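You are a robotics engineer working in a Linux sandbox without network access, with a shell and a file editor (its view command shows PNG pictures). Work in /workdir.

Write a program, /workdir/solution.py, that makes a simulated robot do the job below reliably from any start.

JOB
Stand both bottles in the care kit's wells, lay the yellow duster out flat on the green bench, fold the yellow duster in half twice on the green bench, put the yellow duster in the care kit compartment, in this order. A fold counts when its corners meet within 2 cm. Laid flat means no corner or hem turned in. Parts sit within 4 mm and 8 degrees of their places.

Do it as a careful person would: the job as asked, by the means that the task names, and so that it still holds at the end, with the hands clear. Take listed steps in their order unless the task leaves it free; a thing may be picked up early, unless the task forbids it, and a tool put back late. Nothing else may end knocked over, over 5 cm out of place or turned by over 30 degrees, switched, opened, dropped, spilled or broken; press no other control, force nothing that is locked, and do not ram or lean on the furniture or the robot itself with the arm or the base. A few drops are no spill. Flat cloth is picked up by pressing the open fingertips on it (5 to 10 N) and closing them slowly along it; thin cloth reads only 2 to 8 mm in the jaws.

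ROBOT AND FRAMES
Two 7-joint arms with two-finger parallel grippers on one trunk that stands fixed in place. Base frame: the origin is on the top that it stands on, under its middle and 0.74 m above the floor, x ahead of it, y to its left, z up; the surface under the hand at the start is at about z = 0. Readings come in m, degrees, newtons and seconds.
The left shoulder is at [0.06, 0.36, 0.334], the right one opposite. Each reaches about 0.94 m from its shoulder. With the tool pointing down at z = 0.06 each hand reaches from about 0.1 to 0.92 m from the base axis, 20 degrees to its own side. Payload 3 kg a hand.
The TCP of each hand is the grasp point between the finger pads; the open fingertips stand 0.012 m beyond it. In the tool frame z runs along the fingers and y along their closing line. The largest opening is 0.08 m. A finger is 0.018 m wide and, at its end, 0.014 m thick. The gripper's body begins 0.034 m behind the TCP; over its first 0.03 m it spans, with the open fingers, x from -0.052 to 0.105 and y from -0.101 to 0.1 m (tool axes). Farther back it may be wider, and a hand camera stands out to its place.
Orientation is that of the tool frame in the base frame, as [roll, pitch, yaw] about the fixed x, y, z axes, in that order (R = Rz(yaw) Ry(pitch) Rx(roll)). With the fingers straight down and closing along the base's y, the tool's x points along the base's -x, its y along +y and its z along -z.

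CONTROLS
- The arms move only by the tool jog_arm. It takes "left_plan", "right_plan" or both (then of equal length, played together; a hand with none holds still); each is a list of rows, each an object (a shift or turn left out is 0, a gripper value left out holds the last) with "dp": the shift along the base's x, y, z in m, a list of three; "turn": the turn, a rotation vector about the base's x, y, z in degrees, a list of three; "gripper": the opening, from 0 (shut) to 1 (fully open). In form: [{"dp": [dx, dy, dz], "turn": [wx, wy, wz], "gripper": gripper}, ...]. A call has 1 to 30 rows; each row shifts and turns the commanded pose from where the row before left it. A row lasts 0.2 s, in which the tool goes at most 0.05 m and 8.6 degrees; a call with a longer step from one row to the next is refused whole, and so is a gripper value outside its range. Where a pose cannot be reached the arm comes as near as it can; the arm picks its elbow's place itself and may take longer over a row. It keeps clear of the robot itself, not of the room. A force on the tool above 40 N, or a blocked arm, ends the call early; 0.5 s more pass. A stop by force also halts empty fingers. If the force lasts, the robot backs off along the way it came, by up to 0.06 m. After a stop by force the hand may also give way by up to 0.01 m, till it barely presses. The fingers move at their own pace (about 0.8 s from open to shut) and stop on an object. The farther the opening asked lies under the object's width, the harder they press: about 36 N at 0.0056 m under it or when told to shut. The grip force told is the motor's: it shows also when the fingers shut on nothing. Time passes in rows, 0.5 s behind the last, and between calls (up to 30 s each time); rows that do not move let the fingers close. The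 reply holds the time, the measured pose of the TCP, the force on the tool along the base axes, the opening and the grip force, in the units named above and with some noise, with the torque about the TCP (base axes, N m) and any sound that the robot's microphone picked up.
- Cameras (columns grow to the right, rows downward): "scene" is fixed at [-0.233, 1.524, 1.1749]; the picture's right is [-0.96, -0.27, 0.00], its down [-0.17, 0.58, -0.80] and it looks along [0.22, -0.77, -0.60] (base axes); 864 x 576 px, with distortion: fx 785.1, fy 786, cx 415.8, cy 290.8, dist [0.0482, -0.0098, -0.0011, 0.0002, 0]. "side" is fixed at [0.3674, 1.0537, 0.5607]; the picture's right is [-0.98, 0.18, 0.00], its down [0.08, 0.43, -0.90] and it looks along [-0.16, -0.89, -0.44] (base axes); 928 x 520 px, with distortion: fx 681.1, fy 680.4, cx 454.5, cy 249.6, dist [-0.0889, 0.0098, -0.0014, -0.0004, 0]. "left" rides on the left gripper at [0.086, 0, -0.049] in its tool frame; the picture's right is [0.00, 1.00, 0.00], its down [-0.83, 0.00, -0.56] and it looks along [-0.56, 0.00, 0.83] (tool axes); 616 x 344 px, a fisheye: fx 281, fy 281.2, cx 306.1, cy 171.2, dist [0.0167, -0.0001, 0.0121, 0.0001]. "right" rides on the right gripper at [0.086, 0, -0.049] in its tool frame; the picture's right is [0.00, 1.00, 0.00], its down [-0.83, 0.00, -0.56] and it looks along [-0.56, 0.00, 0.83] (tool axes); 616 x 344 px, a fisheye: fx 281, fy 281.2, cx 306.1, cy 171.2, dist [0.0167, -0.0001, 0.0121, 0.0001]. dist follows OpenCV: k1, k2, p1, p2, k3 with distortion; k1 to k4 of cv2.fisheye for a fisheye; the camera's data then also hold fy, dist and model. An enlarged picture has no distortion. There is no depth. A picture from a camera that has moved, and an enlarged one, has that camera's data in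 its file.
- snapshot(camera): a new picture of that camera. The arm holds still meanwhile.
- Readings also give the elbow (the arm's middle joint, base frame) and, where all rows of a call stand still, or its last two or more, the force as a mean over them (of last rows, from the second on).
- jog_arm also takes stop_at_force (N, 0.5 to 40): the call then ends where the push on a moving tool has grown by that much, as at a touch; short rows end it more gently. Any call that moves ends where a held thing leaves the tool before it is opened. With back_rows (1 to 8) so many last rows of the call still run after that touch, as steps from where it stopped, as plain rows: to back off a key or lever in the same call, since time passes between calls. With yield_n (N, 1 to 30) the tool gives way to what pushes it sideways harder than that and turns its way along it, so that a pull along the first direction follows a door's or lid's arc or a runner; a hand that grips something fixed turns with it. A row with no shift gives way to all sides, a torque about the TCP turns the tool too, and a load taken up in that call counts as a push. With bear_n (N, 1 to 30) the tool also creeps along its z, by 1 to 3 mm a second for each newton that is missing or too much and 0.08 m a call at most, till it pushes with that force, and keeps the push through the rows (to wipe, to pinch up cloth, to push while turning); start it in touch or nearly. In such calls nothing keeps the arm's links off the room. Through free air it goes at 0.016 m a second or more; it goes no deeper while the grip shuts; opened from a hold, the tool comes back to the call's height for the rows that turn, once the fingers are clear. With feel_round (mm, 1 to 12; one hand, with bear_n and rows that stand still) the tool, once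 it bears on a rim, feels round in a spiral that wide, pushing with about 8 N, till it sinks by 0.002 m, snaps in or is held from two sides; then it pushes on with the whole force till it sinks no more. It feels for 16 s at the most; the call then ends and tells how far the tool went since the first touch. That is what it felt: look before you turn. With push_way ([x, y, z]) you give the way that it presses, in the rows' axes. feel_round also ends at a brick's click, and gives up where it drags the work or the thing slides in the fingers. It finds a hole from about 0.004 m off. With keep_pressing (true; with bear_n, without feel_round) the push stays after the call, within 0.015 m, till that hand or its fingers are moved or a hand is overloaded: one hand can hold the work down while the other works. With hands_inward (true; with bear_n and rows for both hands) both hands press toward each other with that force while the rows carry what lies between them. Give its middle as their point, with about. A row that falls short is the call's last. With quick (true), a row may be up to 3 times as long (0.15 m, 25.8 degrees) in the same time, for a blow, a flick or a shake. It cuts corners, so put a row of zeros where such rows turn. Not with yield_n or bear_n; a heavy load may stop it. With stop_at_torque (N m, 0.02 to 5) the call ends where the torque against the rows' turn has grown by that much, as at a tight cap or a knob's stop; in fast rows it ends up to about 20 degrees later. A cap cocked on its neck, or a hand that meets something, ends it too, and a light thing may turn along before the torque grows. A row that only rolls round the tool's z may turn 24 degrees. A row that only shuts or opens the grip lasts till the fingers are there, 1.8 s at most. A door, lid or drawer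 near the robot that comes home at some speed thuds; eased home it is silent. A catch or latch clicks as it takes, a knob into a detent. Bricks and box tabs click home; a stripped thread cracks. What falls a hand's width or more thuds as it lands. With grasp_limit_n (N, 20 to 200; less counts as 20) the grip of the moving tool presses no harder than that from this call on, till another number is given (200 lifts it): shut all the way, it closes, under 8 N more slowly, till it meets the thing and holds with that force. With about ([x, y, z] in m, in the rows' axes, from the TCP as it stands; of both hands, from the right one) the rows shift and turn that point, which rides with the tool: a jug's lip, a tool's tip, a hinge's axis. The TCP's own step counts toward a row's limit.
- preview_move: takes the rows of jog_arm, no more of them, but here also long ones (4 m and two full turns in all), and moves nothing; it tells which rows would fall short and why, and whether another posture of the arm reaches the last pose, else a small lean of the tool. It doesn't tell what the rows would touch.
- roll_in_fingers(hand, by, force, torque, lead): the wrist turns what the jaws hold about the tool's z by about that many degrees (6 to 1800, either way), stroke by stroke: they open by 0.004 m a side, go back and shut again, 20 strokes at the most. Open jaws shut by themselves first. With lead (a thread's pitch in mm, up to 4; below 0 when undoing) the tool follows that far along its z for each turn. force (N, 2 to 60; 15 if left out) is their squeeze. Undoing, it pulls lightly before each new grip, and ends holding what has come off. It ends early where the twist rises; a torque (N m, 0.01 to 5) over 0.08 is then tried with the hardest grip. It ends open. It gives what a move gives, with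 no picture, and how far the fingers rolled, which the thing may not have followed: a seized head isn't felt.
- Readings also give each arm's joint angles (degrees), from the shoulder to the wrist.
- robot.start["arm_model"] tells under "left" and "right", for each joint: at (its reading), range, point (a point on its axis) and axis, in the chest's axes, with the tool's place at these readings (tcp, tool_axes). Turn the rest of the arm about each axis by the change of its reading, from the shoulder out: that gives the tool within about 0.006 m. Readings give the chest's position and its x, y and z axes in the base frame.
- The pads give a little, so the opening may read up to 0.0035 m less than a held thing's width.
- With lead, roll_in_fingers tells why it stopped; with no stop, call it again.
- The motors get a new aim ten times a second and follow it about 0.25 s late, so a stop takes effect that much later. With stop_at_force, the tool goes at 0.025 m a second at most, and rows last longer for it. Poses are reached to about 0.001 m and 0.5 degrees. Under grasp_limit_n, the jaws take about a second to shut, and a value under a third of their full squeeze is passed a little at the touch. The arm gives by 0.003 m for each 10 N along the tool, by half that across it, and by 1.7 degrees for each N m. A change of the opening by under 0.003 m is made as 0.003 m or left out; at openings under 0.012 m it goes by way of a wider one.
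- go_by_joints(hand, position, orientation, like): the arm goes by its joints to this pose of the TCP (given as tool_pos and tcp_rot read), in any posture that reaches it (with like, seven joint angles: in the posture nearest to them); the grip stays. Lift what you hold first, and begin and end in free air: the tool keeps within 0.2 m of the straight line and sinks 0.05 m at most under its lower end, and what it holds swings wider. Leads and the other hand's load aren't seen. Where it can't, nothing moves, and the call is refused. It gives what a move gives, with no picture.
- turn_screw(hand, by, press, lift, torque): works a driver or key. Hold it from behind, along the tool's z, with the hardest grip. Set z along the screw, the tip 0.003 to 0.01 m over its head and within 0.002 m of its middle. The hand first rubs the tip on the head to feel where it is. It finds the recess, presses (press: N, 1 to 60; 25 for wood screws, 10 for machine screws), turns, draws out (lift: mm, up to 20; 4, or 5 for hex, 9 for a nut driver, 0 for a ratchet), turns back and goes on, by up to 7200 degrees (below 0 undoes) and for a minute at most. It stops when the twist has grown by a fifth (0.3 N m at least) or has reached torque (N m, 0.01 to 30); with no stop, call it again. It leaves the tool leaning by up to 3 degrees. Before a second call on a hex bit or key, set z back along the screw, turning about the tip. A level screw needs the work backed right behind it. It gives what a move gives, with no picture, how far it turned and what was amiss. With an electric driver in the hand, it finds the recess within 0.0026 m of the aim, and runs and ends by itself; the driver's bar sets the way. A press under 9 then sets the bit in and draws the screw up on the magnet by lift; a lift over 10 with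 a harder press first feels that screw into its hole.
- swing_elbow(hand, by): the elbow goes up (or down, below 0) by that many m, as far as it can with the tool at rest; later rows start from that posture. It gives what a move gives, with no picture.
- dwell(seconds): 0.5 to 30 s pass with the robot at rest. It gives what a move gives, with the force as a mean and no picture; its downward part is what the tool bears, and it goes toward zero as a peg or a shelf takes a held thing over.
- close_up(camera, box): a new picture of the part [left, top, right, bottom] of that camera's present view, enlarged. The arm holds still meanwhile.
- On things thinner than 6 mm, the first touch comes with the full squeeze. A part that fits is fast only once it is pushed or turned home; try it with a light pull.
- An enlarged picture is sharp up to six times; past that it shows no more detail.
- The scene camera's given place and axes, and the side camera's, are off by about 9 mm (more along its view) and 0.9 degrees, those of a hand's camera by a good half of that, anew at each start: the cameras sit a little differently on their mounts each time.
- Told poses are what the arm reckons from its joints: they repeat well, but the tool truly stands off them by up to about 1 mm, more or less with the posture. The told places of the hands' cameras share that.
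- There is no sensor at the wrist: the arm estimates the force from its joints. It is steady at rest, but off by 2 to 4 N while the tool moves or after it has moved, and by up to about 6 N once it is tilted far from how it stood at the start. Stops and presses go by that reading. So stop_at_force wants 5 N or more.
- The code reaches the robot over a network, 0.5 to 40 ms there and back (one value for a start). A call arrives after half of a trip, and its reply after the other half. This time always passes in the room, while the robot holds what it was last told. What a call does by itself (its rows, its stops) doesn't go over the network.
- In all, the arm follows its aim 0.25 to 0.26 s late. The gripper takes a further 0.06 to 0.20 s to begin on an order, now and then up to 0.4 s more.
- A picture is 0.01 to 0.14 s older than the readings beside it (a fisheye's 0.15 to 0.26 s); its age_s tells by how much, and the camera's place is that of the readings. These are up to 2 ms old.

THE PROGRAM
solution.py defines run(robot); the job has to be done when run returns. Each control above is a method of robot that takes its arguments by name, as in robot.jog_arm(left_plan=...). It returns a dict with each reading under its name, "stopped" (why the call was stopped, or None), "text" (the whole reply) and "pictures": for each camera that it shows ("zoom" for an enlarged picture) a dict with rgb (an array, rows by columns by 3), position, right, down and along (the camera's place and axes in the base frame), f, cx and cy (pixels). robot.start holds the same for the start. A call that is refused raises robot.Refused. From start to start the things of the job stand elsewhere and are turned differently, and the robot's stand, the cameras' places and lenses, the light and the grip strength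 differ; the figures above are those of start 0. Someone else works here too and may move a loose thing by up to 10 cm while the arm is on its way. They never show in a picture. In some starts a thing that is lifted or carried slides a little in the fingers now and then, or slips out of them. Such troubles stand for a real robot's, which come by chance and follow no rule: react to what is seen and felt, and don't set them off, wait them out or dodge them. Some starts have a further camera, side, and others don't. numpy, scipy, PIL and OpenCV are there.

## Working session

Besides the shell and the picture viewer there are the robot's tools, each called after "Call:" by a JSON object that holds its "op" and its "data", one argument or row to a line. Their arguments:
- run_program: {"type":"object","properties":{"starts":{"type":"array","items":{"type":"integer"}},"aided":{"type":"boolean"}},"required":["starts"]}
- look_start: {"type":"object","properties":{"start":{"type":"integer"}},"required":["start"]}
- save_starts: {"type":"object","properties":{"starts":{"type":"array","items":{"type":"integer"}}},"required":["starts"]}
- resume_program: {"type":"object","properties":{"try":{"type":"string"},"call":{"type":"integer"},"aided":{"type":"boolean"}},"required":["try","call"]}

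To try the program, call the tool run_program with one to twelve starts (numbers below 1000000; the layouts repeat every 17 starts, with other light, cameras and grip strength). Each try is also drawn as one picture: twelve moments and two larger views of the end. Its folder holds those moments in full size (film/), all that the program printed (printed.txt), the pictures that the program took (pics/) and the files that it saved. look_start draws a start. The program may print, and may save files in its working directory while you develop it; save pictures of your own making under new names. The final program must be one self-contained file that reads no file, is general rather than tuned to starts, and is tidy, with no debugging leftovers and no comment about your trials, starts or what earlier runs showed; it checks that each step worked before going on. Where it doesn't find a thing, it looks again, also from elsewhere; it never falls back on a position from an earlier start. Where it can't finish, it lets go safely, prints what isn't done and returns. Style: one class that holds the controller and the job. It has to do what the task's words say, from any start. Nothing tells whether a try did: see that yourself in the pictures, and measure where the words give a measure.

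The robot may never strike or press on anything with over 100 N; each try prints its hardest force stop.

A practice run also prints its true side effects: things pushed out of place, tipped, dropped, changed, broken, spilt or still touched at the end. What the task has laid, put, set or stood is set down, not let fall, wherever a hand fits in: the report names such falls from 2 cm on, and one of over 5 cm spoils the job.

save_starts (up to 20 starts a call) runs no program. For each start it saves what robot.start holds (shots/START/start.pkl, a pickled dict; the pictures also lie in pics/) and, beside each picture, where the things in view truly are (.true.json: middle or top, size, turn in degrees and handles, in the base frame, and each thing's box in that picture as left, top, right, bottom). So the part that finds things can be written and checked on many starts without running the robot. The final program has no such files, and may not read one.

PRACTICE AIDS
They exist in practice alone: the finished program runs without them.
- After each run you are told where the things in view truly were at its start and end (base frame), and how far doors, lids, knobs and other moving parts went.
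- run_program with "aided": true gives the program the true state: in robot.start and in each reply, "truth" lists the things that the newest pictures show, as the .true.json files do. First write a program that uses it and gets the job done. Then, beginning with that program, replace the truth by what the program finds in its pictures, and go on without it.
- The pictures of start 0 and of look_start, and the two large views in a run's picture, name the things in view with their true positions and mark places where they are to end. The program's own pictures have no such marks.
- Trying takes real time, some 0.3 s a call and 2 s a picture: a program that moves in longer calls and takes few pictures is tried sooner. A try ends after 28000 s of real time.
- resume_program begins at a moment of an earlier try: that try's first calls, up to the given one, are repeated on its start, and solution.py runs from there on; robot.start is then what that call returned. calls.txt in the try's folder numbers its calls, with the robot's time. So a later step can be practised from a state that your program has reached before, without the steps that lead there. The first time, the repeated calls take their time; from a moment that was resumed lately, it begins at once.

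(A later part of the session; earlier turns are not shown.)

```bash
cd /workdir; cat src/00_head.py src/10_math.py src/20_motion.py
```

```text
"""Stows two bottles in a care kit, then spreads, folds and stows a duster.

A hand pose is the array [x, y, z, yaw, pitch, roll, opening]: the TCP in m, the turn about the
vertical (0: jaws close along y, camera toward the robot), the degrees by which the wrist leans
away from the camera (pitch) and along the closing line (roll), and the jaws' opening in m.
"""
import itertools

import cv2
import numpy as np
from scipy.optimize import least_squares
from scipy.sparse.csgraph import dijkstra
from scipy.spatial.transform import Rotation

LEFT, RIGHT = 'left', 'right'
HANDS = (LEFT, RIGHT)
OTHER = {LEFT: RIGHT, RIGHT: LEFT}
SIDE = {LEFT: 1.0, RIGHT: -1.0}
SQUARE = np.array([[1, 1], [-1, 1], [-1, -1], [1, -1]])
FULL_OPENING = 0.08
FINGERS_DOWN = Rotation.from_euler('y', 180, degrees=True)
CAMERA_MOUNT = np.array([0.086, 0.0, -0.049])
CAMERA_AXES = np.array([[0, 1, 0], [-0.827, 0, -0.562], [-0.562, 0, 0.827]])

# Balls (tool x, y, z, radius) that enclose the two fingers, the gripper, its camera and the wrist.
HAND_BALLS = np.array([
    [0, 0, -0.004, 0.014], [0, 0, -0.004, 0.014], [0, -0.07, -0.066, 0.036], [0, -0.025, -0.066, 0.036],
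    [0, 0.025, -0.066, 0.036], [0, 0.07, -0.066, 0.036], [0.088, 0, -0.052, 0.022],
    [0.05, 0, -0.08, 0.025], [-0.035, 0, -0.07, 0.028], [0, -0.04, -0.13, 0.052],
    [0, 0.04, -0.13, 0.052], [0, 0, -0.19, 0.058], [0, 0, -0.255, 0.05]])
UPPER_ARM, FOREARM, WRIST_OFFSET, HAND_LENGTH = 0.327, 0.393, 0.088, 0.2104
FOREARM_KINK, SPAN_RANGE = 0.215, (0.245, 0.68)
LINK_RADII = (0.08, 0.085, 0.075, 0.07, 0.075, 0.085, 0.085)
JOINT_LIMITS = ((-160, -95, -60, 10, -130, 5, -204), (160, 95, 60, 171, 130, 175, 115))
ELBOW = len(HAND_BALLS) + 5
LEANS = np.array(list(itertools.product((-30.0, -20.0, -10.0, 0.0, 10.0, 20.0, 32.0, 45.0), (-18.0, 0.0, 18.0))))
MAST_BALLS = np.array([[0, 0, z, 0.06] for z in np.arange(0.03, 0.9, 0.08)])
BASE_BALLS = np.array([[0, 0, -0.28, 0.085], [0, 0, -0.2, 0.075], [0, 0, -0.11, 0.085], [0, 0, 0, 0.11]])

MAP_ORIGIN, MAP_SHAPE, MAP_CELL = np.array([-0.1, -0.8]), (450, 800), 0.002
CLUTTER_HEIGHT, HANDLE_HEIGHT = 0.12, 0.063
TRAVEL_HEIGHT, SWING_DISTANCE, STEADY, WORST_COST = 0.1, 0.15, 100.0, 14.0

# The kit's own frame has its origin in the kit's middle and x toward the wells.
KIT_HALF, KIT_TOP, KIT_FLOOR = np.array([0.135, 0.105]), 0.03, 0.005
COMPARTMENT_MIDDLE, COMPARTMENT_HALF = np.array([-0.0315, 0.0]), np.array([0.098, 0.1])
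CAP_RADIUS, CAP_HEIGHT, SHOULDER_HEIGHT = 0.01, 0.018, 0.012
BOTTLES = {
    'yellow oil bottle': dict(radius=0.015, height=0.098, label=(0.029, 0.0635), well=(0.1, -0.048), white=False),
    'white polish bottle': dict(radius=0.02, height=0.113, label=(0.0425, 0.0765), well=(0.1, 0.047), white=True)}

DUSTER, LAYER, TWILL, FINGER_HALF = 0.3, 0.0023, 0.0095, 0.009
PINCH, WIDE_PINCH, PINCH_INSET, HEM_INSET, BEAK = 0.044, 0.048, 0.008, 0.012, 0.028
FLAP_SHORT = 0.084
# What the jaws read with a pleat of so many layers between them.
ANY_LAYERS, ONE_LAYER = (0.0009, 1.0), (0.0009, 0.0034)


class Trouble(Exception):
    """A step could not be done."""


def unit(vectors):
    return np.asarray(vectors, float) / np.maximum(np.linalg.norm(vectors, axis=-1, keepdims=True), 1e-9)


def dot(one, other):
    return np.sum(one * other, axis=-1)


def angle_between(one, other):
    return np.degrees(np.arccos(np.clip(dot(one, other), -1, 1)))


def heading(degrees):
    return np.array([np.cos(np.radians(degrees)), np.sin(np.radians(degrees))])


def bearing(vector):
    return float(np.degrees(np.arctan2(vector[1], vector[0])))


def across(vector):
    return np.array([-vector[1], vector[0]])


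def wrapped(degrees, period=360.0):
    return (degrees + period / 2) % period - period / 2


def turned(vectors, degrees):
    """Plane vectors turned about the vertical."""
    along = heading(degrees)
    return np.asarray(vectors, float) @ np.array([along, across(along)])


def raised(points, z):
    """Plane points at height z."""
    points = np.asarray(points, float)
    return np.concatenate([points, np.broadcast_to(z, points.shape[:-1])[..., None]], axis=-1)


def grid(*axes):
    return np.stack(np.meshgrid(*axes, indexing='ij'), axis=-1).reshape(-1, len(axes))


def pose_of(xy, z, yaw=0.0, pitch=0.0, roll=0.0, opening=FULL_OPENING):
    return np.array([xy[0], xy[1], z, yaw, pitch, roll, opening], float)


def changed(pose, xy=None, z=None, yaw=None, pitch=None, roll=None, opening=None):
    pose = np.array(pose, float)
    for place, value in zip((slice(0, 2), 2, 3, 4, 5, 6), (xy, z, yaw, pitch, roll, opening)):
        if value is not None:
            pose[..., place] = value
    return pose


def shut(legs):
    return [{hand: changed(pose, opening=0.0) for hand, pose in leg.items()} for leg in legs]


def rotation_of(pose):
    yaw, pitch, roll = np.moveaxis(pose[..., 3:6], -1, 0)
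    turn = Rotation.from_rotvec(np.stack([0 * yaw, 0 * yaw, yaw], axis=-1), degrees=True)
    return turn * Rotation.from_rotvec(np.stack([-roll, pitch, 0 * yaw], axis=-1), degrees=True) * FINGERS_DOWN


def oriented(pose, rotation):
    """The pose with this orientation, and a yaw close to its own."""
    up = -rotation.apply([0, 0, 1])
    lean = unit(up[:2]) * np.degrees(np.arccos(np.clip(up[2], -1, 1)))
    upright = rotation_of(pose_of((0, 0), 0, 0, *lean)).inv() * rotation
    yaw = pose[3] + wrapped(-upright.as_rotvec(degrees=True)[2] - pose[3])
    return changed(pose, None, None, yaw, *turned(lean, -yaw))


def tipped(pose, toward, degrees):
    """The pose turned about its TCP so that the wrist goes toward a direction in the plane."""
    return oriented(pose, Rotation.from_rotvec(raised(across(toward), 0.0) * degrees, degrees=True) * rotation_of(pose))


def drawn_back(pose, distance):
    """The pose moved back along the fingers."""
    pose = np.array(pose, float)
    pose[..., :3] -= distance * rotation_of(pose).apply([0, 0, 1])
    return pose


def shoulder_of(hand):
    return np.array([0.06, 0.36 * SIDE[hand], 0.334])


def enclosing_balls(hand, places, axes, openings, wrist, elbow):
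    """Balls (x, y, z, radius) that enclose an arm in each of several postures."""
    local = np.repeat(HAND_BALLS[None, :, :3], len(places), axis=0)
    local[:, :2, 1] = np.outer(openings / 2 + 0.006, [-1, 1])
    links = [wrist + (elbow - wrist) * share for share in np.linspace(0, 1, 6)] + [(elbow + shoulder_of(hand)) / 2]
    centres = np.concatenate([places[:, None] + local @ axes.transpose(0, 2, 1), np.stack(links, axis=1)], axis=1)
    radii = np.concatenate([HAND_BALLS[:, 3], LINK_RADII])
    return np.concatenate([centres, np.broadcast_to(radii[:, None], centres.shape[:2] + (1,))], axis=2)


def arm_balls(hand, poses):
    """The arm's balls at each pose with the elbow up, how far (about m) its joints are from trouble,
    and by how many degrees its forearm is twisted."""
    poses = np.atleast_2d(poses)
    axes, shoulder = rotation_of(poses).as_matrix(), shoulder_of(hand)
    fingers = axes[:, :, 2]
    top = poses[:, :3] - HAND_LENGTH * fingers
    forearm = unit(top - shoulder - [0, 0, UPPER_ARM])
    for _ in range(3):
        hinge = unit(np.cross(forearm, fingers))
        wrist = top + WRIST_OFFSET * np.cross(hinge, fingers)
        span, line = np.linalg.norm(wrist - shoulder, axis=1, keepdims=True), unit(wrist - shoulder)
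        normal = unit(np.cross([0, 0, 1], line))
        foot = (UPPER_ARM ** 2 - FOREARM ** 2 + span ** 2) / (2 * span)
        elbow = shoulder + foot * line + np.sqrt(np.maximum(UPPER_ARM ** 2 - foot ** 2, 0)) * np.cross(line, normal)
        forearm = unit(wrist - elbow + FOREARM_KINK * np.cross(normal, wrist - elbow))
    rough = poses[:, 3] - np.degrees(np.arctan2(line[:, 1], line[:, 0]))
    turn = np.degrees(np.arctan2(dot(hinge, -axes[:, :, 0]), dot(hinge, axes[:, :, 1])))
    turn, bend = SIDE[hand] * (rough + wrapped(turn - rough)), angle_between(forearm, fingers)
    twist = angle_between(hinge, normal)
    degrees = np.min([turn + 195, 105 - turn, bend - 14, 165 - bend, 115 - twist], axis=0)
    slack = np.min([span[:, 0] - SPAN_RANGE[0], SPAN_RANGE[1] - span[:, 0], degrees / 500], axis=0)
    return enclosing_balls(hand, poses[:, :3], axes, poses[:, 6], wrist, elbow), slack, twist


def ball_gap(one, other):
    """The least distance between two sets of balls, for each pose."""
    apart = np.linalg.norm(one[..., :, None, :3] - other[..., None, :, :3], axis=-1)
    return (apart - one[..., :, None, 3] - other[..., None, :, 3]).min(axis=(-2, -1))


def rays_of(view, pixels):
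    """Directions, in the camera's axes, in which these pixels look."""
    pixels = np.asarray(pixels, float).reshape(-1, 2)
    flat = (pixels - [view['cx'], view['cy']]) / [view['f'], view.get('fy', view['f'])]
    if view.get('model') == 'fisheye':
        flat = cv2.fisheye.undistortPoints(flat[None], np.eye(3), np.array(view['dist'], float))[0]
    rays = np.column_stack([flat, np.ones(len(flat))])
    return rays / np.linalg.norm(rays, axis=1, keepdims=True)


def pixels_of(view, points):
    """Where points of the base frame show in a picture."""
    local = (np.asarray(points, float) - view['place']) @ view['axes']
    flat = local[..., :2] / np.maximum(local[..., 2:], 1e-3)
    if view.get('model') == 'fisheye':
        radius = np.maximum(np.linalg.norm(flat, axis=-1, keepdims=True), 1e-9)
        angle = np.arctan(radius)
        flat = flat / radius * angle * np.polyval([*view['dist'][3::-1], 1.0], angle ** 2)
    return flat * [view['f'], view.get('fy', view['f'])] + [view['cx'], view['cy']]


def on_level(view, pixels, z):
    """The points (x, y) at height z that these pixels show."""
    rays = rays_of(view, pixels) @ view['axes'].T
    reach = (z - view['place'][2]) / np.minimum(rays[:, 2:], -1e-3)
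    return view['place'][:2] + rays[:, :2] * reach


def top_view(view, image, origin, shape, cell, z=0.0, fill=0.0):
    """An image of this view redrawn from above at height z: rows along x, columns along y."""
    x, y = np.meshgrid(*(origin[i] + cell * np.arange(shape[i]) for i in (0, 1)), indexing='ij')
    pixels = pixels_of(view, np.dstack([x, y, np.full_like(x, z)])).astype(np.float32)
    return cv2.remap(image.astype(np.float32), pixels[..., 0], pixels[..., 1], cv2.INTER_LINEAR,
                     borderValue=(fill,) * 4)


def disc(radius):
    return cv2.getStructuringElement(cv2.MORPH_ELLIPSE, (2 * radius + 1, 2 * radius + 1))


def blurred(image, sigma):
    return cv2.GaussianBlur(image.astype(np.float32), (0, 0), sigma)


def peak_of(scores):
    """Row and column of the highest score, to a fraction of a cell; None if it lies on the rim."""
    row, column = np.unravel_index(np.argmax(scores), scores.shape)
    if not (0 < row < scores.shape[0] - 1 and 0 < column < scores.shape[1] - 1):
        return None
    lines = (scores[row - 1:row + 2, column], scores[row, column - 1:column + 2])
    return np.array([row, column]) + [0.5 * (a - c) / min(a - 2 * b + c, -1e-9) for a, b, c in lines]


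def sampled(view, image, points):
    """The image's values at the places where these points show; 0 outside the picture."""
    pixels = pixels_of(view, points).astype(np.float32)
    flat = pixels.reshape(-1, 2)
    values = [cv2.remap(image, part[None, :, 0], part[None, :, 1], cv2.INTER_LINEAR)[0]
              for part in np.array_split(flat, len(flat) // 30000 + 1)]
    return np.concatenate(values).reshape(pixels.shape[:-1] + image.shape[2:])


def edge_strength(view, points, normals, gap):
    """The mean change of colour across an outline; points has the outline on its last but one axis."""
    inner, outer = (sampled(view, view['smooth'], points + side * gap * normals) for side in (-1, 1))
    seen = np.minimum(inner[..., 3], outer[..., 3]) > 0.99
    return np.mean(np.sqrt(np.linalg.norm((inner - outer)[..., :3], axis=-1)) * seen, axis=-1)


def climbed(score, start, steps, reach=3):
    """Searches ever finer grids around start for the values of highest score(candidates, gap)."""
    best = np.array(start, float)
    for scale in (1.0, 0.4, 0.15):
        candidates = best + grid(*[np.arange(-reach, reach + 1) * step * scale for step in steps])
        scores = score(candidates, max(steps[0] * scale, 0.0006))
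        best = candidates[np.argmax(scores)]
    return best, scores.max()


class Job:
    """The controller of both arms and the job that it does."""

    def __init__(self, robot):
        self.robot = robot
        self.state = robot.start
        self.aim = {hand: pose_of((0, 0), 0) for hand in HANDS}
        for hand in HANDS:
            self.aim[hand] = self.measured(hand)
        self.camera_error = {hand: np.zeros(6) for hand in HANDS}
        self.bench_colour = {}
        self.free = np.zeros(MAP_SHAPE, np.uint8)
        self.overhang = np.zeros(MAP_SHAPE, bool)
        self.room = None
        self.walls = None
        self.kit = None
        self.bottles = {}
        self.load = {}
        self.pinch_width = {}
        self.laid = np.zeros(2)
        self.tugged = 0.0
        self.duster_place = np.array([0.36, 0.28])
        self.chance = np.random.default_rng(0)

    # ------------------------------------------------------------------ moving

    def measured(self, hand):
        """The pose as the arm reads it, with the opening last asked for."""
        position = self.state[hand + '_tool_pos']
        return oriented(changed(self.aim[hand], xy=position[:2], z=position[2]),
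                        Rotation.from_euler('xyz', self.state[hand + '_tcp_rot'], degrees=True))

    def move(self, *legs, step=0.045, **options):
        """Goes through legs, each {hand: pose} with an optional 'step' (m a row) or 'rows'.

        Returns whether the hands got to the last pose without a stop.
        """
        hands = [hand for hand in HANDS if any(hand in leg for leg in legs)]
        if not hands:
            return True
        track, turn = [{hand: self.aim[hand] for hand in hands}], 22.0 if 'quick' in options else 8.0
        for leg in legs:
            begin = track[-1]
            shift = {hand: leg.get(hand, begin[hand]) - begin[hand] for hand in hands}
            rows = max(leg.get('rows', 1), *(
                int(np.ceil(max(np.linalg.norm(d[:3]) / leg.get('step', step), np.linalg.norm(d[3:6]) / turn) - 1e-6))
                for d in shift.values()))
            for row in range(1, rows + 1):
                track.append({hand: changed(begin[hand] + shift[hand] * row / rows,
                                            opening=begin[hand][6] + shift[hand][6]) for hand in hands})
        while len(track) > 1:
            part = track[:31]
            if self.play(part, options):
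                track = track[len(part) - 1:]
            elif options or 'left the tool' not in str(self.state['stopped']) or not all(map(self.holds_cloth, hands)):
                return False
            else:
                done = np.argmin([sum(np.linalg.norm((stop[hand] - self.aim[hand])[:3]) for hand in hands) for stop in part])
< truncated lines 332-388 >
...me]['height'], 0)) - radius).min(axis=1))
        return np.min(gaps, axis=0)

    def pair_margins(self, poses):
        """The margins of both arms at {hand: poses}, which includes the gap between them."""
        poses = {hand: np.atleast_2d(poses.get(hand, self.aim[hand])) for hand in HANDS}
        gap = ball_gap(*(arm_balls(hand, poses[hand])[0] for hand in HANDS)) - 0.005
        return np.minimum(gap, np.minimum(*(self.margins(hand, poses[hand]) for hand in HANDS)))

    def feasible(self, legs):
        """Whether the arms reach these legs without touching anything."""
        return self.pair_margins({hand: [leg.get(hand, self.resting(hand)) for leg in legs] for hand in HANDS}).min() > -0.002

    def on_kit(self, local):
        return self.kit[:2] + turned(local, self.kit[2])

    def carry(self, hand, goal):
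        """Takes a loaded hand to the goal: up to the goal's height, and across past everything."""
        first = changed(self.aim[hand], z=max(self.aim[hand][2], goal[2]))
        middle = (first + goal) / 2
        vias = np.array([changed(middle, xy=middle[:2] + shift) for shift in grid(*[np.arange(-3, 4) * 0.05] * 2)])
        share = np.linspace(0, 1, 9)[1:, None, None]
        samples = np.concatenate([first + (vias - first) * share, vias + (goal - vias) * share[:-1]])
        ends = min(0.008, *self.margins(hand, [first, goal]))
        lack = np.maximum(ends - self.margins(hand, samples.reshape(-1, 7)).reshape(-1, len(vias)).min(axis=0), 0)
        length = sum(np.linalg.norm((vias - end)[:, :2], axis=1) for end in (first, goal))
        return self.move({hand: first}, {hand: vias[np.argmin(length + 100 * lack)]}, {hand: goal}, step=0.012)

    def arm_at(self, hand, joints):
        """The TCP, the tool's axes, the wrist and the elbow at each row of joint angles."""
        start = self.robot.start
        model, joints = start['arm_model'][hand], np.atleast_2d(joints)
        tips = model['tcp'] + np.vstack([np.zeros(3), model['tool_axes']])
        points = np.tile([model['point'][3], model['point'][5], *tips], (len(joints), 1, 1))
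        for index in reversed(range(7)):
            turn = Rotation.from_rotvec(np.outer(model['at'][index] - joints[:, index], unit(model['axis'][index])), degrees=True)
            beyond, pivot = slice((index > 2) + (index > 4), None), model['point'][index]
            points[:, beyond] = (points[:, beyond] - pivot) @ turn.as_matrix() + pivot
        points += start['chest position']
        return points[:, 2], (points[:, 3:] - points[:, 2:3]).transpose(0, 2, 1), points[:, 1], points[:, 0]

    def joints_for(self, hand, pose):
        """The joint angles that reach a pose with the elbow up, or None."""
        axes, direction = rotation_of(pose).as_matrix(), bearing(pose[:3] - shoulder_of(hand))

        def misfit(joints):
            places, turns, _, _ = self.arm_at(hand, joints)
            return np.concatenate([places[0] - pose[:3], 0.2 * (turns[0] - axes).ravel(), joints[2:3] * 1e-4])

        guess = [-SIDE[hand] * direction, 10, 0, 110, 0, 60, SIDE[hand] * (pose[3] - direction)]
        fit = least_squares(misfit, np.clip(guess, *JOINT_LIMITS), bounds=JOINT_LIMITS, max_nfev=40)
        return fit.x if np.abs(fit.fun[:12]).max() < 0.002 else None

    def stations(self, hand, goal):
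        """(pose, joint angles) by which an arm may pass, from where it is to a goal; None if that is out of reach."""
        here = self.aim[hand]
        poses = [self.resting(hand)] + [changed(pose, z=max(pose[2] + 0.06, 0.24)) for pose in (here, goal)]
        poses += [changed((here + goal) / 2, z=0.3, pitch=0, roll=0), changed(self.resting(hand), yaw=goal[3], pitch=0), goal]
        stations = [(here, np.array(self.state[hand + '_joint angles']))]
        stations += [(pose, self.joints_for(hand, pose)) for pose in poses]
        return None if stations[-1][1] is None else [station for station in stations if station[1] is not None]

    def swing_costs(self, hand, stations):
        """For each pair of stations: the arm's balls on the way by the joints, and what that way costs."""
        joints = np.array([station[1] for station in stations])
        shifts = joints[None] - joints[:, None]
        samples = joints[:, None, None] + shifts[:, :, None] * np.linspace(0, 1, 15)[:, None]
        places, axes, wrist, elbow = self.arm_at(hand, samples.reshape(-1, 7))
        balls = enclosing_balls(hand, places, axes, np.full(len(places), FULL_OPENING), wrist, elbow)
        gaps = np.minimum(self.clearance(hand, balls), places[:, 2] - 0.06).reshape(samples.shape[:3])
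        lack = np.maximum(np.minimum(0.012, gaps[..., [0, -1]].min(axis=2) - 0.002) - gaps.min(axis=2), 0)
        span = np.abs(shifts).max(axis=2)
        costs = np.where(span < 4, 0.01, 1 + span / 60) + 1000 * (lack + np.maximum(-gaps[..., -1], 0))
        return balls.reshape(*samples.shape[:3], -1, 4), costs

    def swings(self, goals, barred):
        """The (hand, pose, joint angles) by which the arms get to their goals, one move after another, or None."""
        stations = {hand: self.stations(hand, goals[hand]) for hand in HANDS}
        if None in stations.values():
            return None
        ways = {hand: self.swing_costs(hand, stations[hand]) for hand in HANDS}
        counts = [len(stations[hand]) for hand in HANDS]
        graph = np.zeros(counts * 2)
        for hand, parked in itertools.product(HANDS, range(max(counts))):
            if parked < len(stations[OTHER[hand]]):
                moving, standing = ways[hand][0], ways[OTHER[hand]][0][parked, parked, 0]
                tips = np.linalg.norm(moving[..., :2, :3].mean(axis=-2) - standing[:2, :3].mean(axis=0), axis=-1)
                gaps = np.minimum(ball_gap(moving, standing), tips - SWING_DISTANCE)
                costs = ways[hand][1] + 300 * np.maximum(0.012 - gaps[..., 1:].min(axis=2), 0)
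                poses = np.array([station[0][:6] for station in stations[hand]])
                for ends in barred[hand]:
                    costs += 50 * np.outer(*(np.abs(poses - end[:6]).max(axis=1) < 0.01 for end in ends))
                costs[1:, 0] = 0
                graph[np.s_[:, parked, :, parked] if hand == LEFT else np.s_[parked, :, parked, :]] += costs
        previous = dijkstra(graph.reshape(np.prod(counts), -1), indices=0, return_predecessors=True)[1]
        node, moves = len(previous) - 1, []
        while node > 0:
            after, node = divmod(node, counts[1]), previous[node]
            which = int(after[0] == node // counts[1])
            moves.insert(0, (HANDS[which], *stations[HANDS[which]][after[which]]))
        return moves

    def travel(self, goals):
        """Takes empty hands to their goals through free air; a hand without a goal goes to rest.

        Returns whether they got there.
        """
        goals = {hand: goals.get(hand, self.resting(hand)) for hand in HANDS}
        barred = {hand: [] for hand in HANDS}
        for attempt in range(5):
            self.shift(self.parted(self.aim))
            if attempt == 3:
                self.shift({hand: changed(pose, pose[:2] + [0, 0.08 * SIDE[hand]], max(pose[2], 0.24))
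                            for hand, pose in self.aim.items() if SIDE[hand] * pose[1] < 0.3})
            moves = self.swings(self.parted(goals), barred)
            if moves is None:
                break
            for hand, pose, joints in moves:
                begin = self.aim[hand]
                if not self.swing(hand, pose, joints):
                    barred[hand].append((begin, pose))
                    break
            else:
                if self.shift(goals):
                    return True
        log('RES travel failed', goals)
        return False

    def shift(self, poses):
        """Moves those hands that aren't at these poses yet."""
        return self.move({hand: pose for hand, pose in poses.items() if not np.allclose(pose, self.aim[hand], atol=1e-3)})

    @staticmethod
    def parted(poses):
        """The poses of both hands raised and drawn apart as far as a move by the joints wants."""
        line = poses[LEFT][:3] - poses[RIGHT][:3]
        away = unit(line[:2]) * max(SWING_DISTANCE + 0.03 - np.linalg.norm(line), 0) / 2
        return {hand: changed(pose, pose[:2] + SIDE[hand] * away, max(pose[2], TRAVEL_HEIGHT)) for hand, pose in poses.items()}

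    def swing(self, hand, pose, joints):
        """Moves an arm by its joints, unless it is nearly there. Returns whether it arrived."""
        if np.abs(joints - self.state[hand + '_joint angles']).max() < 4:
            return True
        try:
            self.state = self.robot.go_by_joints(hand=hand, position=pose[:3].tolist(), like=joints.tolist(),
                                                 orientation=rotation_of(pose).as_euler('xyz', degrees=True).tolist())
        except self.robot.Refused as refusal:
            log('RES refused', refusal, hand, pose, joints, self.state[hand + '_joint angles'])
            return False
        self.aim[hand] = changed(pose, opening=self.aim[hand][6])
        log('   swing', hand, pose, joints, self.state[hand + '_joint angles'], self.measured(hand) - pose, self.state['stopped'])
        if self.state['stopped']:
            self.aim[hand] = self.measured(hand)
        return not self.state['stopped']

    def reachable(self, legs):
        """Whether the robot expects to get through these legs from where it is."""
        plans = {hand + '_plan': self.rows_along([self.aim[hand]] + [leg[hand] for leg in legs]) for hand in legs[0]}
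        text = self.robot.preview_move(**plans)['text']
        if 'fall short' in text: log('RES preview', text)
        return 'fall short' not in text

    def lean_options(self, hand, track):
        """Each pose of a track in all leans, and what each costs; on the bench both fingertips stay level."""
        poses = changed(np.repeat(track[:, None], len(LEANS), axis=1), pitch=LEANS[:, 0], roll=LEANS[:, 1])
        costs = np.where(track[:, 2:3] < 0.03, (LEANS[:, 0] / 20) ** 2 + 100 * np.abs(LEANS[:, 1]),
                         np.sum((LEANS / 60) ** 2, axis=1))
        balls, _, twist = arm_balls(hand, poses.reshape(-1, 7))
        outward = track[:, :2] - shoulder_of(hand)[:2]
        outward = np.repeat(outward / np.linalg.norm(outward, axis=1, keepdims=True), len(LEANS), axis=0)
        cramped = np.maximum(-0.13 - np.sum((balls[:, ELBOW, :2] - shoulder_of(hand)[:2]) * outward, axis=1), 0)
        lack = np.maximum(0.01 - self.margins(hand, poses.reshape(-1, 7)), 0)
        strain = 1000 * lack + 15 * cramped + np.maximum(twist - 65, 0) / 12
        return poses, costs + strain.reshape(costs.shape), balls.reshape(*costs.shape, -1, 4)

    def best_leans(self, options, stiffness=0.005):
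        """The cost and {hand: track} of the leans that suit both arms; a hand without options rests.

        Each degree by which a lean changes along the way costs as much as stiffness.
        """
        options = dict(options)
        count = len(next(iter(options.values()))[0])
        for hand in set(HANDS) - set(options):
            rest = self.resting(hand)
            options[hand] = [np.tile(part, (count,) + (1,) * part.ndim) for part in (
                rest[None], np.zeros(1), arm_balls(hand, rest)[0])]
        (left, left_costs, left_balls), (right, right_costs, right_balls) = (options[hand] for hand in HANDS)
        gap = ball_gap(left_balls[:, :, None], right_balls[:, None])
        costs = (left_costs[:, :, None] + right_costs[:, None] + 600 * np.maximum(0.005 - gap, 0)
                 + 40 * np.maximum(0.03 - gap, 0)).reshape(count, -1)
        pairs = np.array(np.unravel_index(np.arange(costs.shape[1]), gap.shape[1:]))
        change = stiffness * sum(np.abs(LEANS[:, None] - LEANS).sum(axis=2)[np.ix_(picks, picks)] for picks in pairs)
        for stop in range(1, count):
            costs[stop] += (costs[stop - 1] + change).min(axis=1)
        path = [np.argmin(costs[-1])]
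        for stop in reversed(range(count - 1)):
            path.insert(0, np.argmin(costs[stop] + change[path[0]]))
        return costs[-1].min(), {LEFT: left[range(count), pairs[0, path]], RIGHT: right[range(count), pairs[1, path]]}

    def leaned(self, tracks, stiffness=0.005):
        """The legs along {hand: track}, with leans that keep the arms within reach and off everything."""
        options = {hand: self.lean_options(hand, np.array(track)) for hand, track in tracks.items()}
        leaned = self.best_leans(options, stiffness)[1]
        return [dict(zip(tracks, poses)) for poses in zip(*(leaned[hand] for hand in tracks))]

    def plan_tracks(self, ways, stiffness=0.005):
        """Picks one of the ways, and hands, yaws and leans for it.

        A way is (cost, tracks, plays): one or two tracks of upright poses, and by how many degrees the yaw of
        each may differ. Returns the cost, the way's index, and the legs, whose hands come in the tracks' order.
        """
        candidates = []
        for index, (cost, tracks, plays) in enumerate(ways):
            options = [{hand: [] for hand in HANDS} for _ in tracks]
            for (number, track), hand in itertools.product(enumerate(tracks), HANDS):
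                for flip, play in itertools.product(range(-360, 361, 180), {-plays[number], 0, plays[number]}):
                    yaws = track[:, 3] + flip + play
                    if np.abs(yaws).max() < 200:
                        option = self.lean_options(hand, changed(track, yaw=yaws))
                        crossing = np.maximum(-SIDE[hand] * track[:, 1], 0)
                        crossing = 4 * crossing.mean() + 60 * max(crossing.max() - 0.17, 0)
                        options[number][hand].append((abs(play) / 60 + np.abs(yaws).mean() / 200 + crossing, option))
            for hands in itertools.permutations(HANDS, len(tracks)):
                for choice in itertools.product(*(option[hand] for option, hand in zip(options, hands))):
                    extra = cost + sum(part[0] for part in choice)
                    bound = extra + sum(part[1][1].min(axis=1).sum() for part in choice)
                    candidates.append((bound, extra, index, {hand: part[1] for hand, part in zip(hands, choice)}))
        best = (np.inf, None, None)
        for bound, extra, index, options in sorted(candidates, key=lambda candidate: candidate[0])[:16]:
            if bound < best[0]:
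                cost, tracks = self.best_leans(options, stiffness)
                if cost + extra < best[0]:
                    best = cost + extra, index, [dict(zip(options, poses)) for poses in zip(*map(tracks.get, options))]
        return best

    @staticmethod
    def resting(hand):
        """A pose high on the hand's own side, out of the other's way."""
        return pose_of((0.5, 0.37 * SIDE[hand]), 0.3, 0, 10)

    def rests(self, hand):
        return np.allclose(self.aim[hand], self.resting(hand), atol=0.01)
```

```bash
cd /workdir; sed -n 55,125p src/20_motion.py; cat src/30_seeing.py
```

```text
            if self.play(part, options):
                track = track[len(part) - 1:]
            elif options or 'left the tool' not in str(self.state['stopped']) or not all(map(self.holds_cloth, hands)):
                return False
            else:
                done = np.argmin([sum(np.linalg.norm((stop[hand] - self.aim[hand])[:3]) for hand in hands) for stop in part])
                track = [{hand: self.aim[hand] for hand in hands}] + track[done + 1:]
                if len(track) > 1:
                    track.insert(1, {hand: (track[0][hand] + track[1][hand]) / 2 for hand in hands})
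        return True

    @staticmethod
    def rows_along(poses):
        """The rows of a plan that leads from each pose to the next."""
        return [{'dp': (after - before)[:3].tolist(),
                 'turn': (rotation_of(after) * rotation_of(before).inv()).as_rotvec(degrees=True).tolist(),
                 'gripper': float(np.clip(after[6] / FULL_OPENING, 0, 1))} for before, after in zip(poses, poses[1:])]

    def play(self, track, options):
        """One call of jog_arm along a track of poses."""
        plans = {hand + '_plan': self.rows_along([stop[hand] for stop in track]) for hand in track[0]}
        self.state = self.robot.jog_arm(**plans, **options)
        arrived = not self.state['stopped']
        for hand, goal in track[-1].items():
            self.aim[hand] = goal
            off = self.measured(hand) - goal
            if 'bear_n' not in options:
                arrived = arrived and np.linalg.norm(off[:3]) < 0.012 and np.linalg.norm(off[3:6]) < 5
        for hand, goal in track[-1].items():
            if not arrived or 'bear_n' in options:
                self.aim[hand] = self.measured(hand)
        return arrived

    def margins(self, hand, poses):
        """How far (m) each pose is from the arm's limits and from touching the room; below 0 is bad."""
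        poses = np.atleast_2d(poses)
        balls, slack, _ = arm_balls(hand, poses)
        if hand in self.load:
            balls = np.concatenate([balls, self.load[hand] + np.pad(poses[:, None, :3], ((0, 0), (0, 0), (0, 1)))], axis=1)
        return np.minimum(slack, self.clearance(hand, balls))

    def clearance(self, hand, balls):
        """How far each set of an arm's balls is from the robot's trunk, the walls and the things on the bench."""
        x, y, z, radius = np.moveaxis(balls, 2, 0)
        gaps = [ball_gap(balls[:, :14], MAST_BALLS), (z - radius)[:, 2:].min(axis=1) + 0.006]
        for owner in HANDS:
            gaps.append(ball_gap(balls[:, :14 if owner == hand else 20], BASE_BALLS + [*shoulder_of(owner), 0]))
        if self.room is not None:
            front, right = self.walls
            gaps.append((np.minimum(front - x - np.where(z > 0.2, 0.025, 0.0), y - right) - radius).min(axis=1))
            cells = np.clip(np.rint((balls[..., :2] - MAP_ORIGIN) / MAP_CELL).astype(int), 0, np.array(MAP_SHAPE) - 1)
            above = np.maximum(z - CLUTTER_HEIGHT, 0)
            gaps.append((np.hypot(self.room[cells[..., 0], cells[..., 1]], above) - radius).min(axis=1))
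        if self.kit is not None:
            local = np.abs(turned(balls[..., :2] - self.kit[:2], -self.kit[2]))
            outside = np.linalg.norm(np.maximum(local - KIT_HALF, 0), axis=-1)
            clear = np.hypot(outside, np.maximum(z - KIT_TOP, 0)) - radius
            inside = np.abs(turned(balls[:, :2, :2] - self.on_kit(COMPARTMENT_MIDDLE), -self.kit[2]))
            clear[:, :2] = np.maximum(clear[:, :2], (COMPARTMENT_HALF - inside).min(axis=-1) - radius[:, :2])
            gaps.append(clear.min(axis=1) + 0.004)
        for name, (place, floor) in self.bottles.items():
            outside = np.maximum(np.linalg.norm(balls[..., :2] - place, axis=-1) - BOTTLES[name]['radius'], 0)
            gaps.append((np.hypot(outside, np.maximum(z - floor - BOTTLES[name]['height'], 0)) - radius).min(axis=1))
        return np.min(gaps, axis=0)

    def pair_margins(self, poses):
        """The margins of both arms at {hand: poses}, which includes the gap between them."""
        poses = {hand: np.atleast_2d(poses.get(hand, self.aim[hand])) for hand in HANDS}
        gap = ball_gap(*(arm_balls(hand, poses[hand])[0] for hand in HANDS)) - 0.005
        return np.minimum(gap, np.minimum(*(self.margins(hand, poses[hand]) for hand in HANDS)))


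    # ------------------------------------------------------------------ seeing

    def picture(self, hand, target=None, width=360):
        """An enlarged view, so many pixels of the hand's camera wide, around a point if one is given."""
        camera = self.robot.start['pictures'][hand]
        size = np.array(camera['rgb'].shape[1::-1])
        middle = size * [0.5, 0.39]
        if target is not None:
            pose = self.measured(hand)
            rotation = rotation_of(pose)
            middle = pixels_of(dict(camera, place=pose[:3] + rotation.apply(CAMERA_MOUNT),
                                    axes=rotation.apply(CAMERA_AXES).T), target)
        middle = np.clip(middle, [width / 2, 40], size - [width / 2, 40])
        half = np.minimum(width / 2, np.minimum(middle, size - middle))
        box = [int(value) for value in (*(middle - half), *(middle + half))]
        view = self.robot.close_up(camera=hand, box=box)['pictures']['zoom']
        view = self.placed(dict(view, hand=hand), self.camera_error[hand])
        self.add_colours(view)
        self.hide_fingers(view)
        return view

    @staticmethod
    def placed(view, error):
        """The view with its camera's place and axes corrected by the mounting error."""
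        axes = np.array([view['right'], view['down'], view['along']], float).T
        return dict(view, place=np.array(view['position']) + axes @ error[:3],
                    axes=axes @ Rotation.from_rotvec(error[3:]).as_matrix())

    def add_colours(self, view):
        """Adds log redness, blueness and brightness, each measured against the green bench."""
        red, green, blue = np.moveaxis(np.log(blurred(view['rgb'], 0.8) + 4), 2, 0)
        colours = np.dstack([red - green, blue - green, green])
        lit = colours[::3, ::3].reshape(-1, 3)
        lit = lit[(lit[:, 2] > np.log(35)) & (lit[:, 1] < 0.05)]
        known = self.bench_colour.get(view['hand'])
        limit = np.percentile(lit[:, 0], 5) + 0.12 if known is None else known[0] + 0.12
        bench = lit[lit[:, 0] < limit]
        if known is None or len(bench) > 3000:
            self.bench_colour[view['hand']] = np.median(bench, axis=0)
        view['red'], view['blue'], view['light'] = np.moveaxis(colours - self.bench_colour[view['hand']], 2, 0)
        view['bench'] = (view['red'] < 0.14) & (np.abs(view['blue']) < 0.17) & (view['light'] > -1.2)
        view['yellow'] = (view['blue'] < -0.33) & (view['red'] > 0.15)
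        smooth = blurred(view['rgb'], 0.8) / np.exp(self.bench_colour[view['hand']][2])
        view['smooth'] = np.dstack([smooth, np.ones(smooth.shape[:2])]).astype(np.float32)

    def hide_fingers(self, view):
        """Marks the part of a view that the hand's own fingers may cover."""
        pose = self.measured(view['hand'])
        half = self.state[view['hand'] + '_opening'] / 2
        hidden = np.zeros(view['bench'].shape, np.uint8)
        for side in (-1, 1):
            corners = grid([-0.012, 0.012], side * (half + np.array([-0.002, 0.018])), [-0.04, 0.014])
            corners[:, 1] += side * 0.012 * (corners[:, 2] < 0) * (np.abs(corners[:, 1]) > half + 0.01)
            pixels = pixels_of(view, pose[:3] + rotation_of(pose).apply(corners))
            cv2.fillConvexPoly(hidden, cv2.convexHull(np.clip(pixels, -5000, 5000).astype(np.int32)), 1)
        view['hidden'] = hidden > 0
        view['smooth'][view['hidden'], 3] = 0

    def calibrate(self, views):
        """Finds how the hand cameras truly sit, so that the bench's grain agrees between views."""
        patch, search = 36, 12
        grains = []
        for view in views:
            grain = top_view(view, blurred(view['light'], 0.8), MAP_ORIGIN, MAP_SHAPE, MAP_CELL)
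            bench = top_view(view, view['bench'], MAP_ORIGIN, MAP_SHAPE, MAP_CELL) > 0.99
            bench = cv2.erode(bench.astype(np.uint8), disc(4)).astype(np.float32)
            grain = (grain - blurred(grain * bench, 3.5) / np.maximum(blurred(bench, 3.5), 1e-3)) * bench
            grains.append((np.clip(grain, -0.04, 0.04), cv2.blur(bench, (patch, patch), anchor=(0, 0)) > 0.85))
        matches = []
        for a, b in itertools.combinations(range(len(views)), 2):
            pairs = []
            for row, column in np.argwhere((grains[a][1] & grains[b][1])[::14, ::14]) * 14:
                around = grains[b][0][max(row - search, 0):row + patch + search,
                                      max(column - search, 0):column + patch + search]
                if around.shape != (patch + 2 * search,) * 2:
                    continue
                scores = cv2.matchTemplate(around, grains[a][0][row:row + patch, column:column + patch],
                                           cv2.TM_CCOEFF_NORMED)
                peak = peak_of(scores)
                if peak is not None and scores.max() > 0.33:
                    middle = np.array([row, column]) + (patch - 1) / 2
                    pairs.append([middle, middle + peak - search])
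            if len(pairs) > 3:
                points = np.pad(MAP_ORIGIN + MAP_CELL * np.array(pairs), ((0, 0), (0, 0), (0, 1)))
                matches.append([(views[i], pixels_of(views[i], points[:, k])) for k, i in enumerate((a, b))])
        spread = np.tile([0.003] * 3 + [0.005] * 3, 2)

        def misfit(scaled):
            error = dict(zip(HANDS, (scaled * spread).reshape(2, 6)))
            gaps = [np.subtract(*(on_level(self.placed(view, error[view['hand']]), pixels, 0.0)
                                  for view, pixels in match)).ravel() for match in matches]
            return np.concatenate([*gaps, scaled * 0.001])

        scaled = np.zeros(12)
        for tolerance in (0.004, 0.001):
            scaled = least_squares(misfit, scaled, loss='cauchy', f_scale=tolerance, diff_step=1e-3).x
        self.camera_error = dict(zip(HANDS, (scaled * spread).reshape(2, 6)))
        return [self.placed(view, self.camera_error[view['hand']]) for view in views]

    def kit_outline(self, cell):
        """The kit and a margin around it, as a polygon on the map in cells of this size."""
        outline = self.on_kit(SQUARE * (KIT_HALF + 0.02))
        return np.rint((outline - MAP_ORIGIN) / cell)[:, ::-1].astype(np.int32)

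    def map_bench(self, views):
        """Adds the bench that these views show to the map of free room."""
        for view in views:
            seen = top_view(view, view['bench'], MAP_ORIGIN, MAP_SHAPE, MAP_CELL) > 0.5
            self.free |= cv2.morphologyEx(seen.astype(np.uint8), cv2.MORPH_OPEN, disc(3))
        for place, _ in self.bottles.values():
            cv2.circle(self.free, np.rint((place - MAP_ORIGIN) / MAP_CELL)[::-1].astype(int).tolist(), 25, 1, -1)
        self.free |= cv2.dilate(max((self.cloth_mask(view, MAP_CELL) for view in views), key=np.sum), disc(3))
        _, parts, stats, _ = cv2.connectedComponentsWithStats(self.free)
        bench = parts == 1 + np.argmax(stats[1:, cv2.CC_STAT_AREA])
        self.walls = (MAP_ORIGIN[0] + MAP_CELL * np.flatnonzero(bench.sum(axis=1) > 40)[-1] - 0.008,
                      MAP_ORIGIN[1] + MAP_CELL * np.flatnonzero(bench.sum(axis=0) > 40)[0] + 0.008)
        free = (bench & ~self.overhang).astype(np.uint8)
        if self.kit is not None:
            cv2.fillPoly(free, [self.kit_outline(MAP_CELL)], 1)
        free = cv2.morphologyEx(free, cv2.MORPH_CLOSE, disc(4))
        self.room = cv2.distanceTransform(free, cv2.DIST_L2, 5) * MAP_CELL

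    def map_overhangs(self, views):
        """Marks the brush's red handle, which juts out over bench that is seen to be free."""
        votes = sum(top_view(view, view['red'] > 0.66, MAP_ORIGIN, MAP_SHAPE, MAP_CELL, HANDLE_HEIGHT) for view in views)
        votes[:round((self.walls[0] - 0.13 - MAP_ORIGIN[0]) / MAP_CELL)] = 0
        self.overhang = cv2.dilate((votes > 2.5).astype(np.uint8), disc(2)) > 0

    def cloth_mask(self, view, cell):
        """The duster's silhouette on the map, in cells of this size."""
        shape = np.rint(np.array(MAP_SHAPE) * MAP_CELL / cell).astype(int)
        yellow = top_view(view, view['yellow'], MAP_ORIGIN, shape, cell, 0.002) > 0.5
        bench = top_view(view, view['bench'], MAP_ORIGIN, shape, cell, 0.002) > 0.5
        if self.kit is not None:
            bench = cv2.fillPoly(bench.astype(np.uint8), [self.kit_outline(cell)], 1)
        count, parts, stats, _ = cv2.connectedComponentsWithStats(yellow.astype(np.uint8))
        mask = np.zeros(shape, np.uint8)
        for part in 1 + np.argsort(-stats[1:, cv2.CC_STAT_AREA])[:min(count - 1, 4)]:
            piece = (parts == part).astype(np.uint8)
            rim = cv2.dilate(piece, disc(round(0.01 / cell))) > cv2.dilate(piece, disc(round(0.004 / cell)))
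            if piece.sum() * cell ** 2 > 0.004 and bench[rim].mean() > 0.4:
                outlines, _ = cv2.findContours(piece, cv2.RETR_EXTERNAL, cv2.CHAIN_APPROX_NONE)
                return cv2.drawContours(mask, outlines, -1, 1, -1)
        return mask

    def find_kit(self, views):
        """The kit's (x, y, yaw) from its colours and then its edges, or None; once known, it is sought nearby."""
        cell, shape = 2 * MAP_CELL, np.array(MAP_SHAPE) // 2
        body, floor = np.zeros((2, *shape), np.float32)
        for view in views:
            red = (view['red'] > 0.6) & (view['blue'] > -0.02) & ~view['hidden']
            wood = (view['red'] > 0.28) & (view['light'] < 0.3) & ~view['yellow'] & ~view['hidden']
            levels = [top_view(view, 1.0 * (red | wood) - view['bench'], MAP_ORIGIN, shape, cell, z) for z in (0, KIT_TOP)]
            body += np.min(levels, axis=0)
            floor += top_view(view, red, MAP_ORIGIN, shape, cell, KIT_TOP / 2)
        places = MAP_ORIGIN + cell * grid(*map(np.arange, shape)).reshape(*shape, 2)
        offsets = cell * grid(*[np.arange(-50, 51)] * 2).reshape(101, 101, 2)
        yaws, away = np.arange(0.0, 360, 3), np.zeros(shape)
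        if self.kit is not None:
            yaws, away = self.kit[2] + np.arange(-39.0, 40, 3), np.linalg.norm(places - self.kit[:2], axis=2)
        found = []
        for yaw in yaws:
            local = turned(offsets, -yaw)
            outside = (np.abs(local) - KIT_HALF).max(axis=2)
            inside = np.all(np.abs(local - COMPARTMENT_MIDDLE) < COMPARTMENT_HALF, axis=2)
            kernels = (2.0 * (outside < 0) - (outside < 0.03), 2.0 * inside - (outside < 0))
            scores = sum(cv2.filter2D(np.clip(image, -1, 1), -1, kernel) for image, kernel in zip((body, floor), kernels))
            scores = scores * cell ** 2 - 0.01 * away - (away > 0.15)
            found.append((scores.max(), *places.reshape(-1, 2)[np.argmax(scores)], wrapped(yaw)))
        score, *kit = max(found)
        if score < (0.06 if self.kit is None else 0.008):
            return None
        views = sorted(views, key=lambda view: np.linalg.norm(view['place'][:2] - kit[:2]))[:4]
        fits = [self.fit_kit(views, np.array(kit), 0.003)]
        if self.kit is not None and np.linalg.norm(self.kit[:2] - kit[:2]) < 0.02:
            edges, strength = self.fit_kit(views, self.kit, 0.001)
            fits.append((edges, 1.15 * strength))
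        log('   kit score', score, np.array(kit), fits)
        return max(fits, key=lambda fit: fit[1])[0]

    def follow_kit(self, views):
        """Updates where the kit and the bottles in it stand. Returns whether it was seen."""
        kit = self.find_kit(views)
        if kit is not None:
            self.kit = kit
            self.bottles.update({name: (self.on_kit(BOTTLES[name]['well']), floor)
                                 for name, (_, floor) in self.bottles.items() if floor})
        return kit is not None

    @staticmethod
    def fit_kit(views, start, step):
        """Moves the kit's model onto the edges in these views."""
        ring = np.array([heading(angle) for angle in range(0, 360, 15)])
        outlines = []
        for view in views:
            camera = turned(view['place'][:2] - start[:2], -start[2])
            points = [raised(bottle['well'] + ring * (bottle['radius'] + 0.001), KIT_TOP) for bottle in BOTTLES.values()]
            normals = [ring, ring]
            for normal in np.array([[1, 0], [0, 1], [-1, 0], [0, -1]]):
                line = (normal + np.outer(np.linspace(-0.9, 0.9, 16), across(normal))) * KIT_HALF
                points.append(raised(line, KIT_TOP if camera @ normal < np.abs(normal) @ KIT_HALF else 0.0))
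                normals.append(np.tile(normal, (16, 1)))
            outlines.append((np.concatenate(points), raised(turned(np.concatenate(normals), start[2]), 0.0)))

        def score(candidates, gap):
            total = 0
            for view, (points, normals) in zip(views, outlines):
                places = np.array([kit[:2] + turned(points[:, :2], kit[2]) for kit in candidates])
                total = total + edge_strength(view, raised(places, points[:, 2]), normals, gap)
            return total / len(views)

        return climbed(score, start, (step, step, step * 400))

    @staticmethod
    def bottle_likeness(view, bottle, places, floor):
        """How well (0 to 1) the colours in a view fit this bottle standing at each place."""
        neutral = (view['red'] > 0.05) & (view['red'] < 0.45) & (view['blue'] > -0.12) & ~view['hidden']
        toward = view['place'][:2] - places
        toward /= np.linalg.norm(toward, axis=1, keepdims=True) + 1e-9

        def mean_of(image, radius, z, angles):
            points = np.stack([places + radius * turned(toward, angle) for angle in angles], axis=1)
            return sampled(view, image.astype(np.float32), raised(points, floor + z)).mean(axis=1)

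        cap = (0.006, bottle['height'] - 0.002, range(0, 360, 60))
        shoulder = (0.7 * bottle['radius'] + 0.3 * CAP_RADIUS, bottle['height'] - CAP_HEIGHT - 0.7 * SHOULDER_HEIGHT,
                    range(-75, 76, 30))
        likeness = mean_of(neutral, *cap) * mean_of(neutral if bottle['white'] else view['yellow'], *shoulder)
        cap_light = mean_of(view['light'], *cap)
        if not bottle['white']:
            return likeness * (cap_light < 0.4)
        return (likeness * mean_of(view['light'] > 0.15, *shoulder)
                * np.clip((mean_of(view['light'], *shoulder) - cap_light) / 0.4, 0, 1))

    def find_bottle(self, views, name, near=None, floor=0.0):
        """Where this bottle stands, or None; near limits the search to the reach of a nudge."""
        bottle = BOTTLES[name]
        if near is None:
            places = grid(np.arange(0.1, self.walls[0], 0.003), np.arange(self.walls[1], 0.15, 0.003))
        else:
            places = near + grid(*[np.arange(-0.13, 0.13, 0.002)] * 2)
        likeness = np.array([self.bottle_likeness(view, bottle, places, floor) for view in views])
        best = np.argmax(likeness.sum(axis=0))
        witnesses = [view for view, like in zip(views, likeness[:, best]) if like > 0.5]
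        if len(witnesses) < min(2, len(views)):
            return None
        return self.fit_bottle(witnesses, bottle, places[best], floor)[0]

    @staticmethod
    def fit_bottle(views, bottle, start, floor):
        """Moves a standing bottle's model onto the edges in these views."""
        outlines = []
        top, radius = bottle['height'], bottle['radius']
        for view in views:
            toward = view['place'][:2] - start
            points, normals = [], []
            for size, low, high in ((radius, 0.03, top - CAP_HEIGHT - SHOULDER_HEIGHT), (CAP_RADIUS, top - CAP_HEIGHT, top)):
                tangent = np.degrees(np.arccos(min(size / np.linalg.norm(toward), 1)))
                for side, z in itertools.product((-1, 1), np.linspace(low, high, 10)):
                    normals.append(heading(bearing(toward) + side * tangent))
                    points.append([*(size * normals[-1]), floor + z])
            for size, z, facing in ((CAP_RADIUS, top - 0.0005, 180), (CAP_RADIUS, top - CAP_HEIGHT, 0),
                                    (radius, bottle['label'][1], 0)):
                for angle in np.linspace(-70, 70, 14):
                    normals.append(heading(bearing(toward) + facing + angle))
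                    points.append([*(size * normals[-1]), floor + z])
            outlines.append((np.array(points), raised(normals, 0.0)))

        def score(candidates, gap):
            return np.mean([edge_strength(view, raised(candidates, 0.0)[:, None] + points, normals, gap)
                            for view, (points, normals) in zip(views, outlines)], axis=0)

        return climbed(score, start, (0.0015, 0.0015))

    def survey(self):
        """Looks over the bench from several poses with both hands, calibrates, and finds the things."""
        views = []
        for x, y, z, yaw, pitch, roll in ((0.42, 0.33, 0.4, 0, 15, 0), (0.45, 0.22, 0.33, -65, 25, 0),
                                          (0.4, 0.36, 0.3, 35, 5, 0), (0.44, 0.2, 0.36, 0, 18, 12)):
            self.move({hand: pose_of((x, side * y), z, side * yaw, pitch, side * roll) for hand, side in SIDE.items()},
                      {'rows': 1})
            views += [self.picture(hand) for hand in HANDS]
        views = self.calibrate(views)
        self.map_bench(views)
        self.map_overhangs(views)
        self.kit = self.find_kit(views)
        for name in BOTTLES:
            place = self.find_bottle(views, name)
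            if place is not None:
                self.bottles[name] = (place, 0.0)
        self.map_bench(views)

    def look_at(self, hand, target, distance=0.3, yaw=None, width=300):
        """Takes a picture of a point from about that far, from a pose that is free and close by."""
        options = grid(np.arange(-180, 181, 15), [5, 15, 26, 36, 46], [-20, 0, 20], [distance, distance * 1.12])
        poses = np.column_stack([np.zeros((len(options), 3)), options[:, :3], np.full(len(options), FULL_OPENING)])
        sight = np.array([-np.sin(np.radians(28)), 0, np.cos(np.radians(28))])
        poses[:, :3] = target - rotation_of(poses).apply(CAMERA_MOUNT + options[:, 3:] * sight)
        aside = {OTHER[hand]: self.resting(OTHER[hand])}
        cost = (np.abs(poses[:, 3] - (self.aim[hand][3] if yaw is None else yaw)) / (90 if yaw is None else 30)
                + np.hypot(poses[:, 4] - 26, poses[:, 5]) / 20 + options[:, 3] / distance
                + 300 * np.maximum(0.012 - self.pair_margins({hand: poses, **aside}), 0))
        self.travel({hand: poses[np.argmin(cost)]})
        return self.picture(hand, target, width)

    def check_kit(self):
        """Looks at the kit again, since it may have been moved; from elsewhere too, if it isn't seen."""
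        views = []
        for yaw, distance in ((None, 0.4), (45, 0.46), (-45, 0.46)):
            views.append(self.look_at(RIGHT, raised(self.kit[:2], KIT_TOP), distance, yaw, 340))
            if self.follow_kit(views):
                return self.map_bench(views)
        raise Trouble('the care kit is not to be seen')
```

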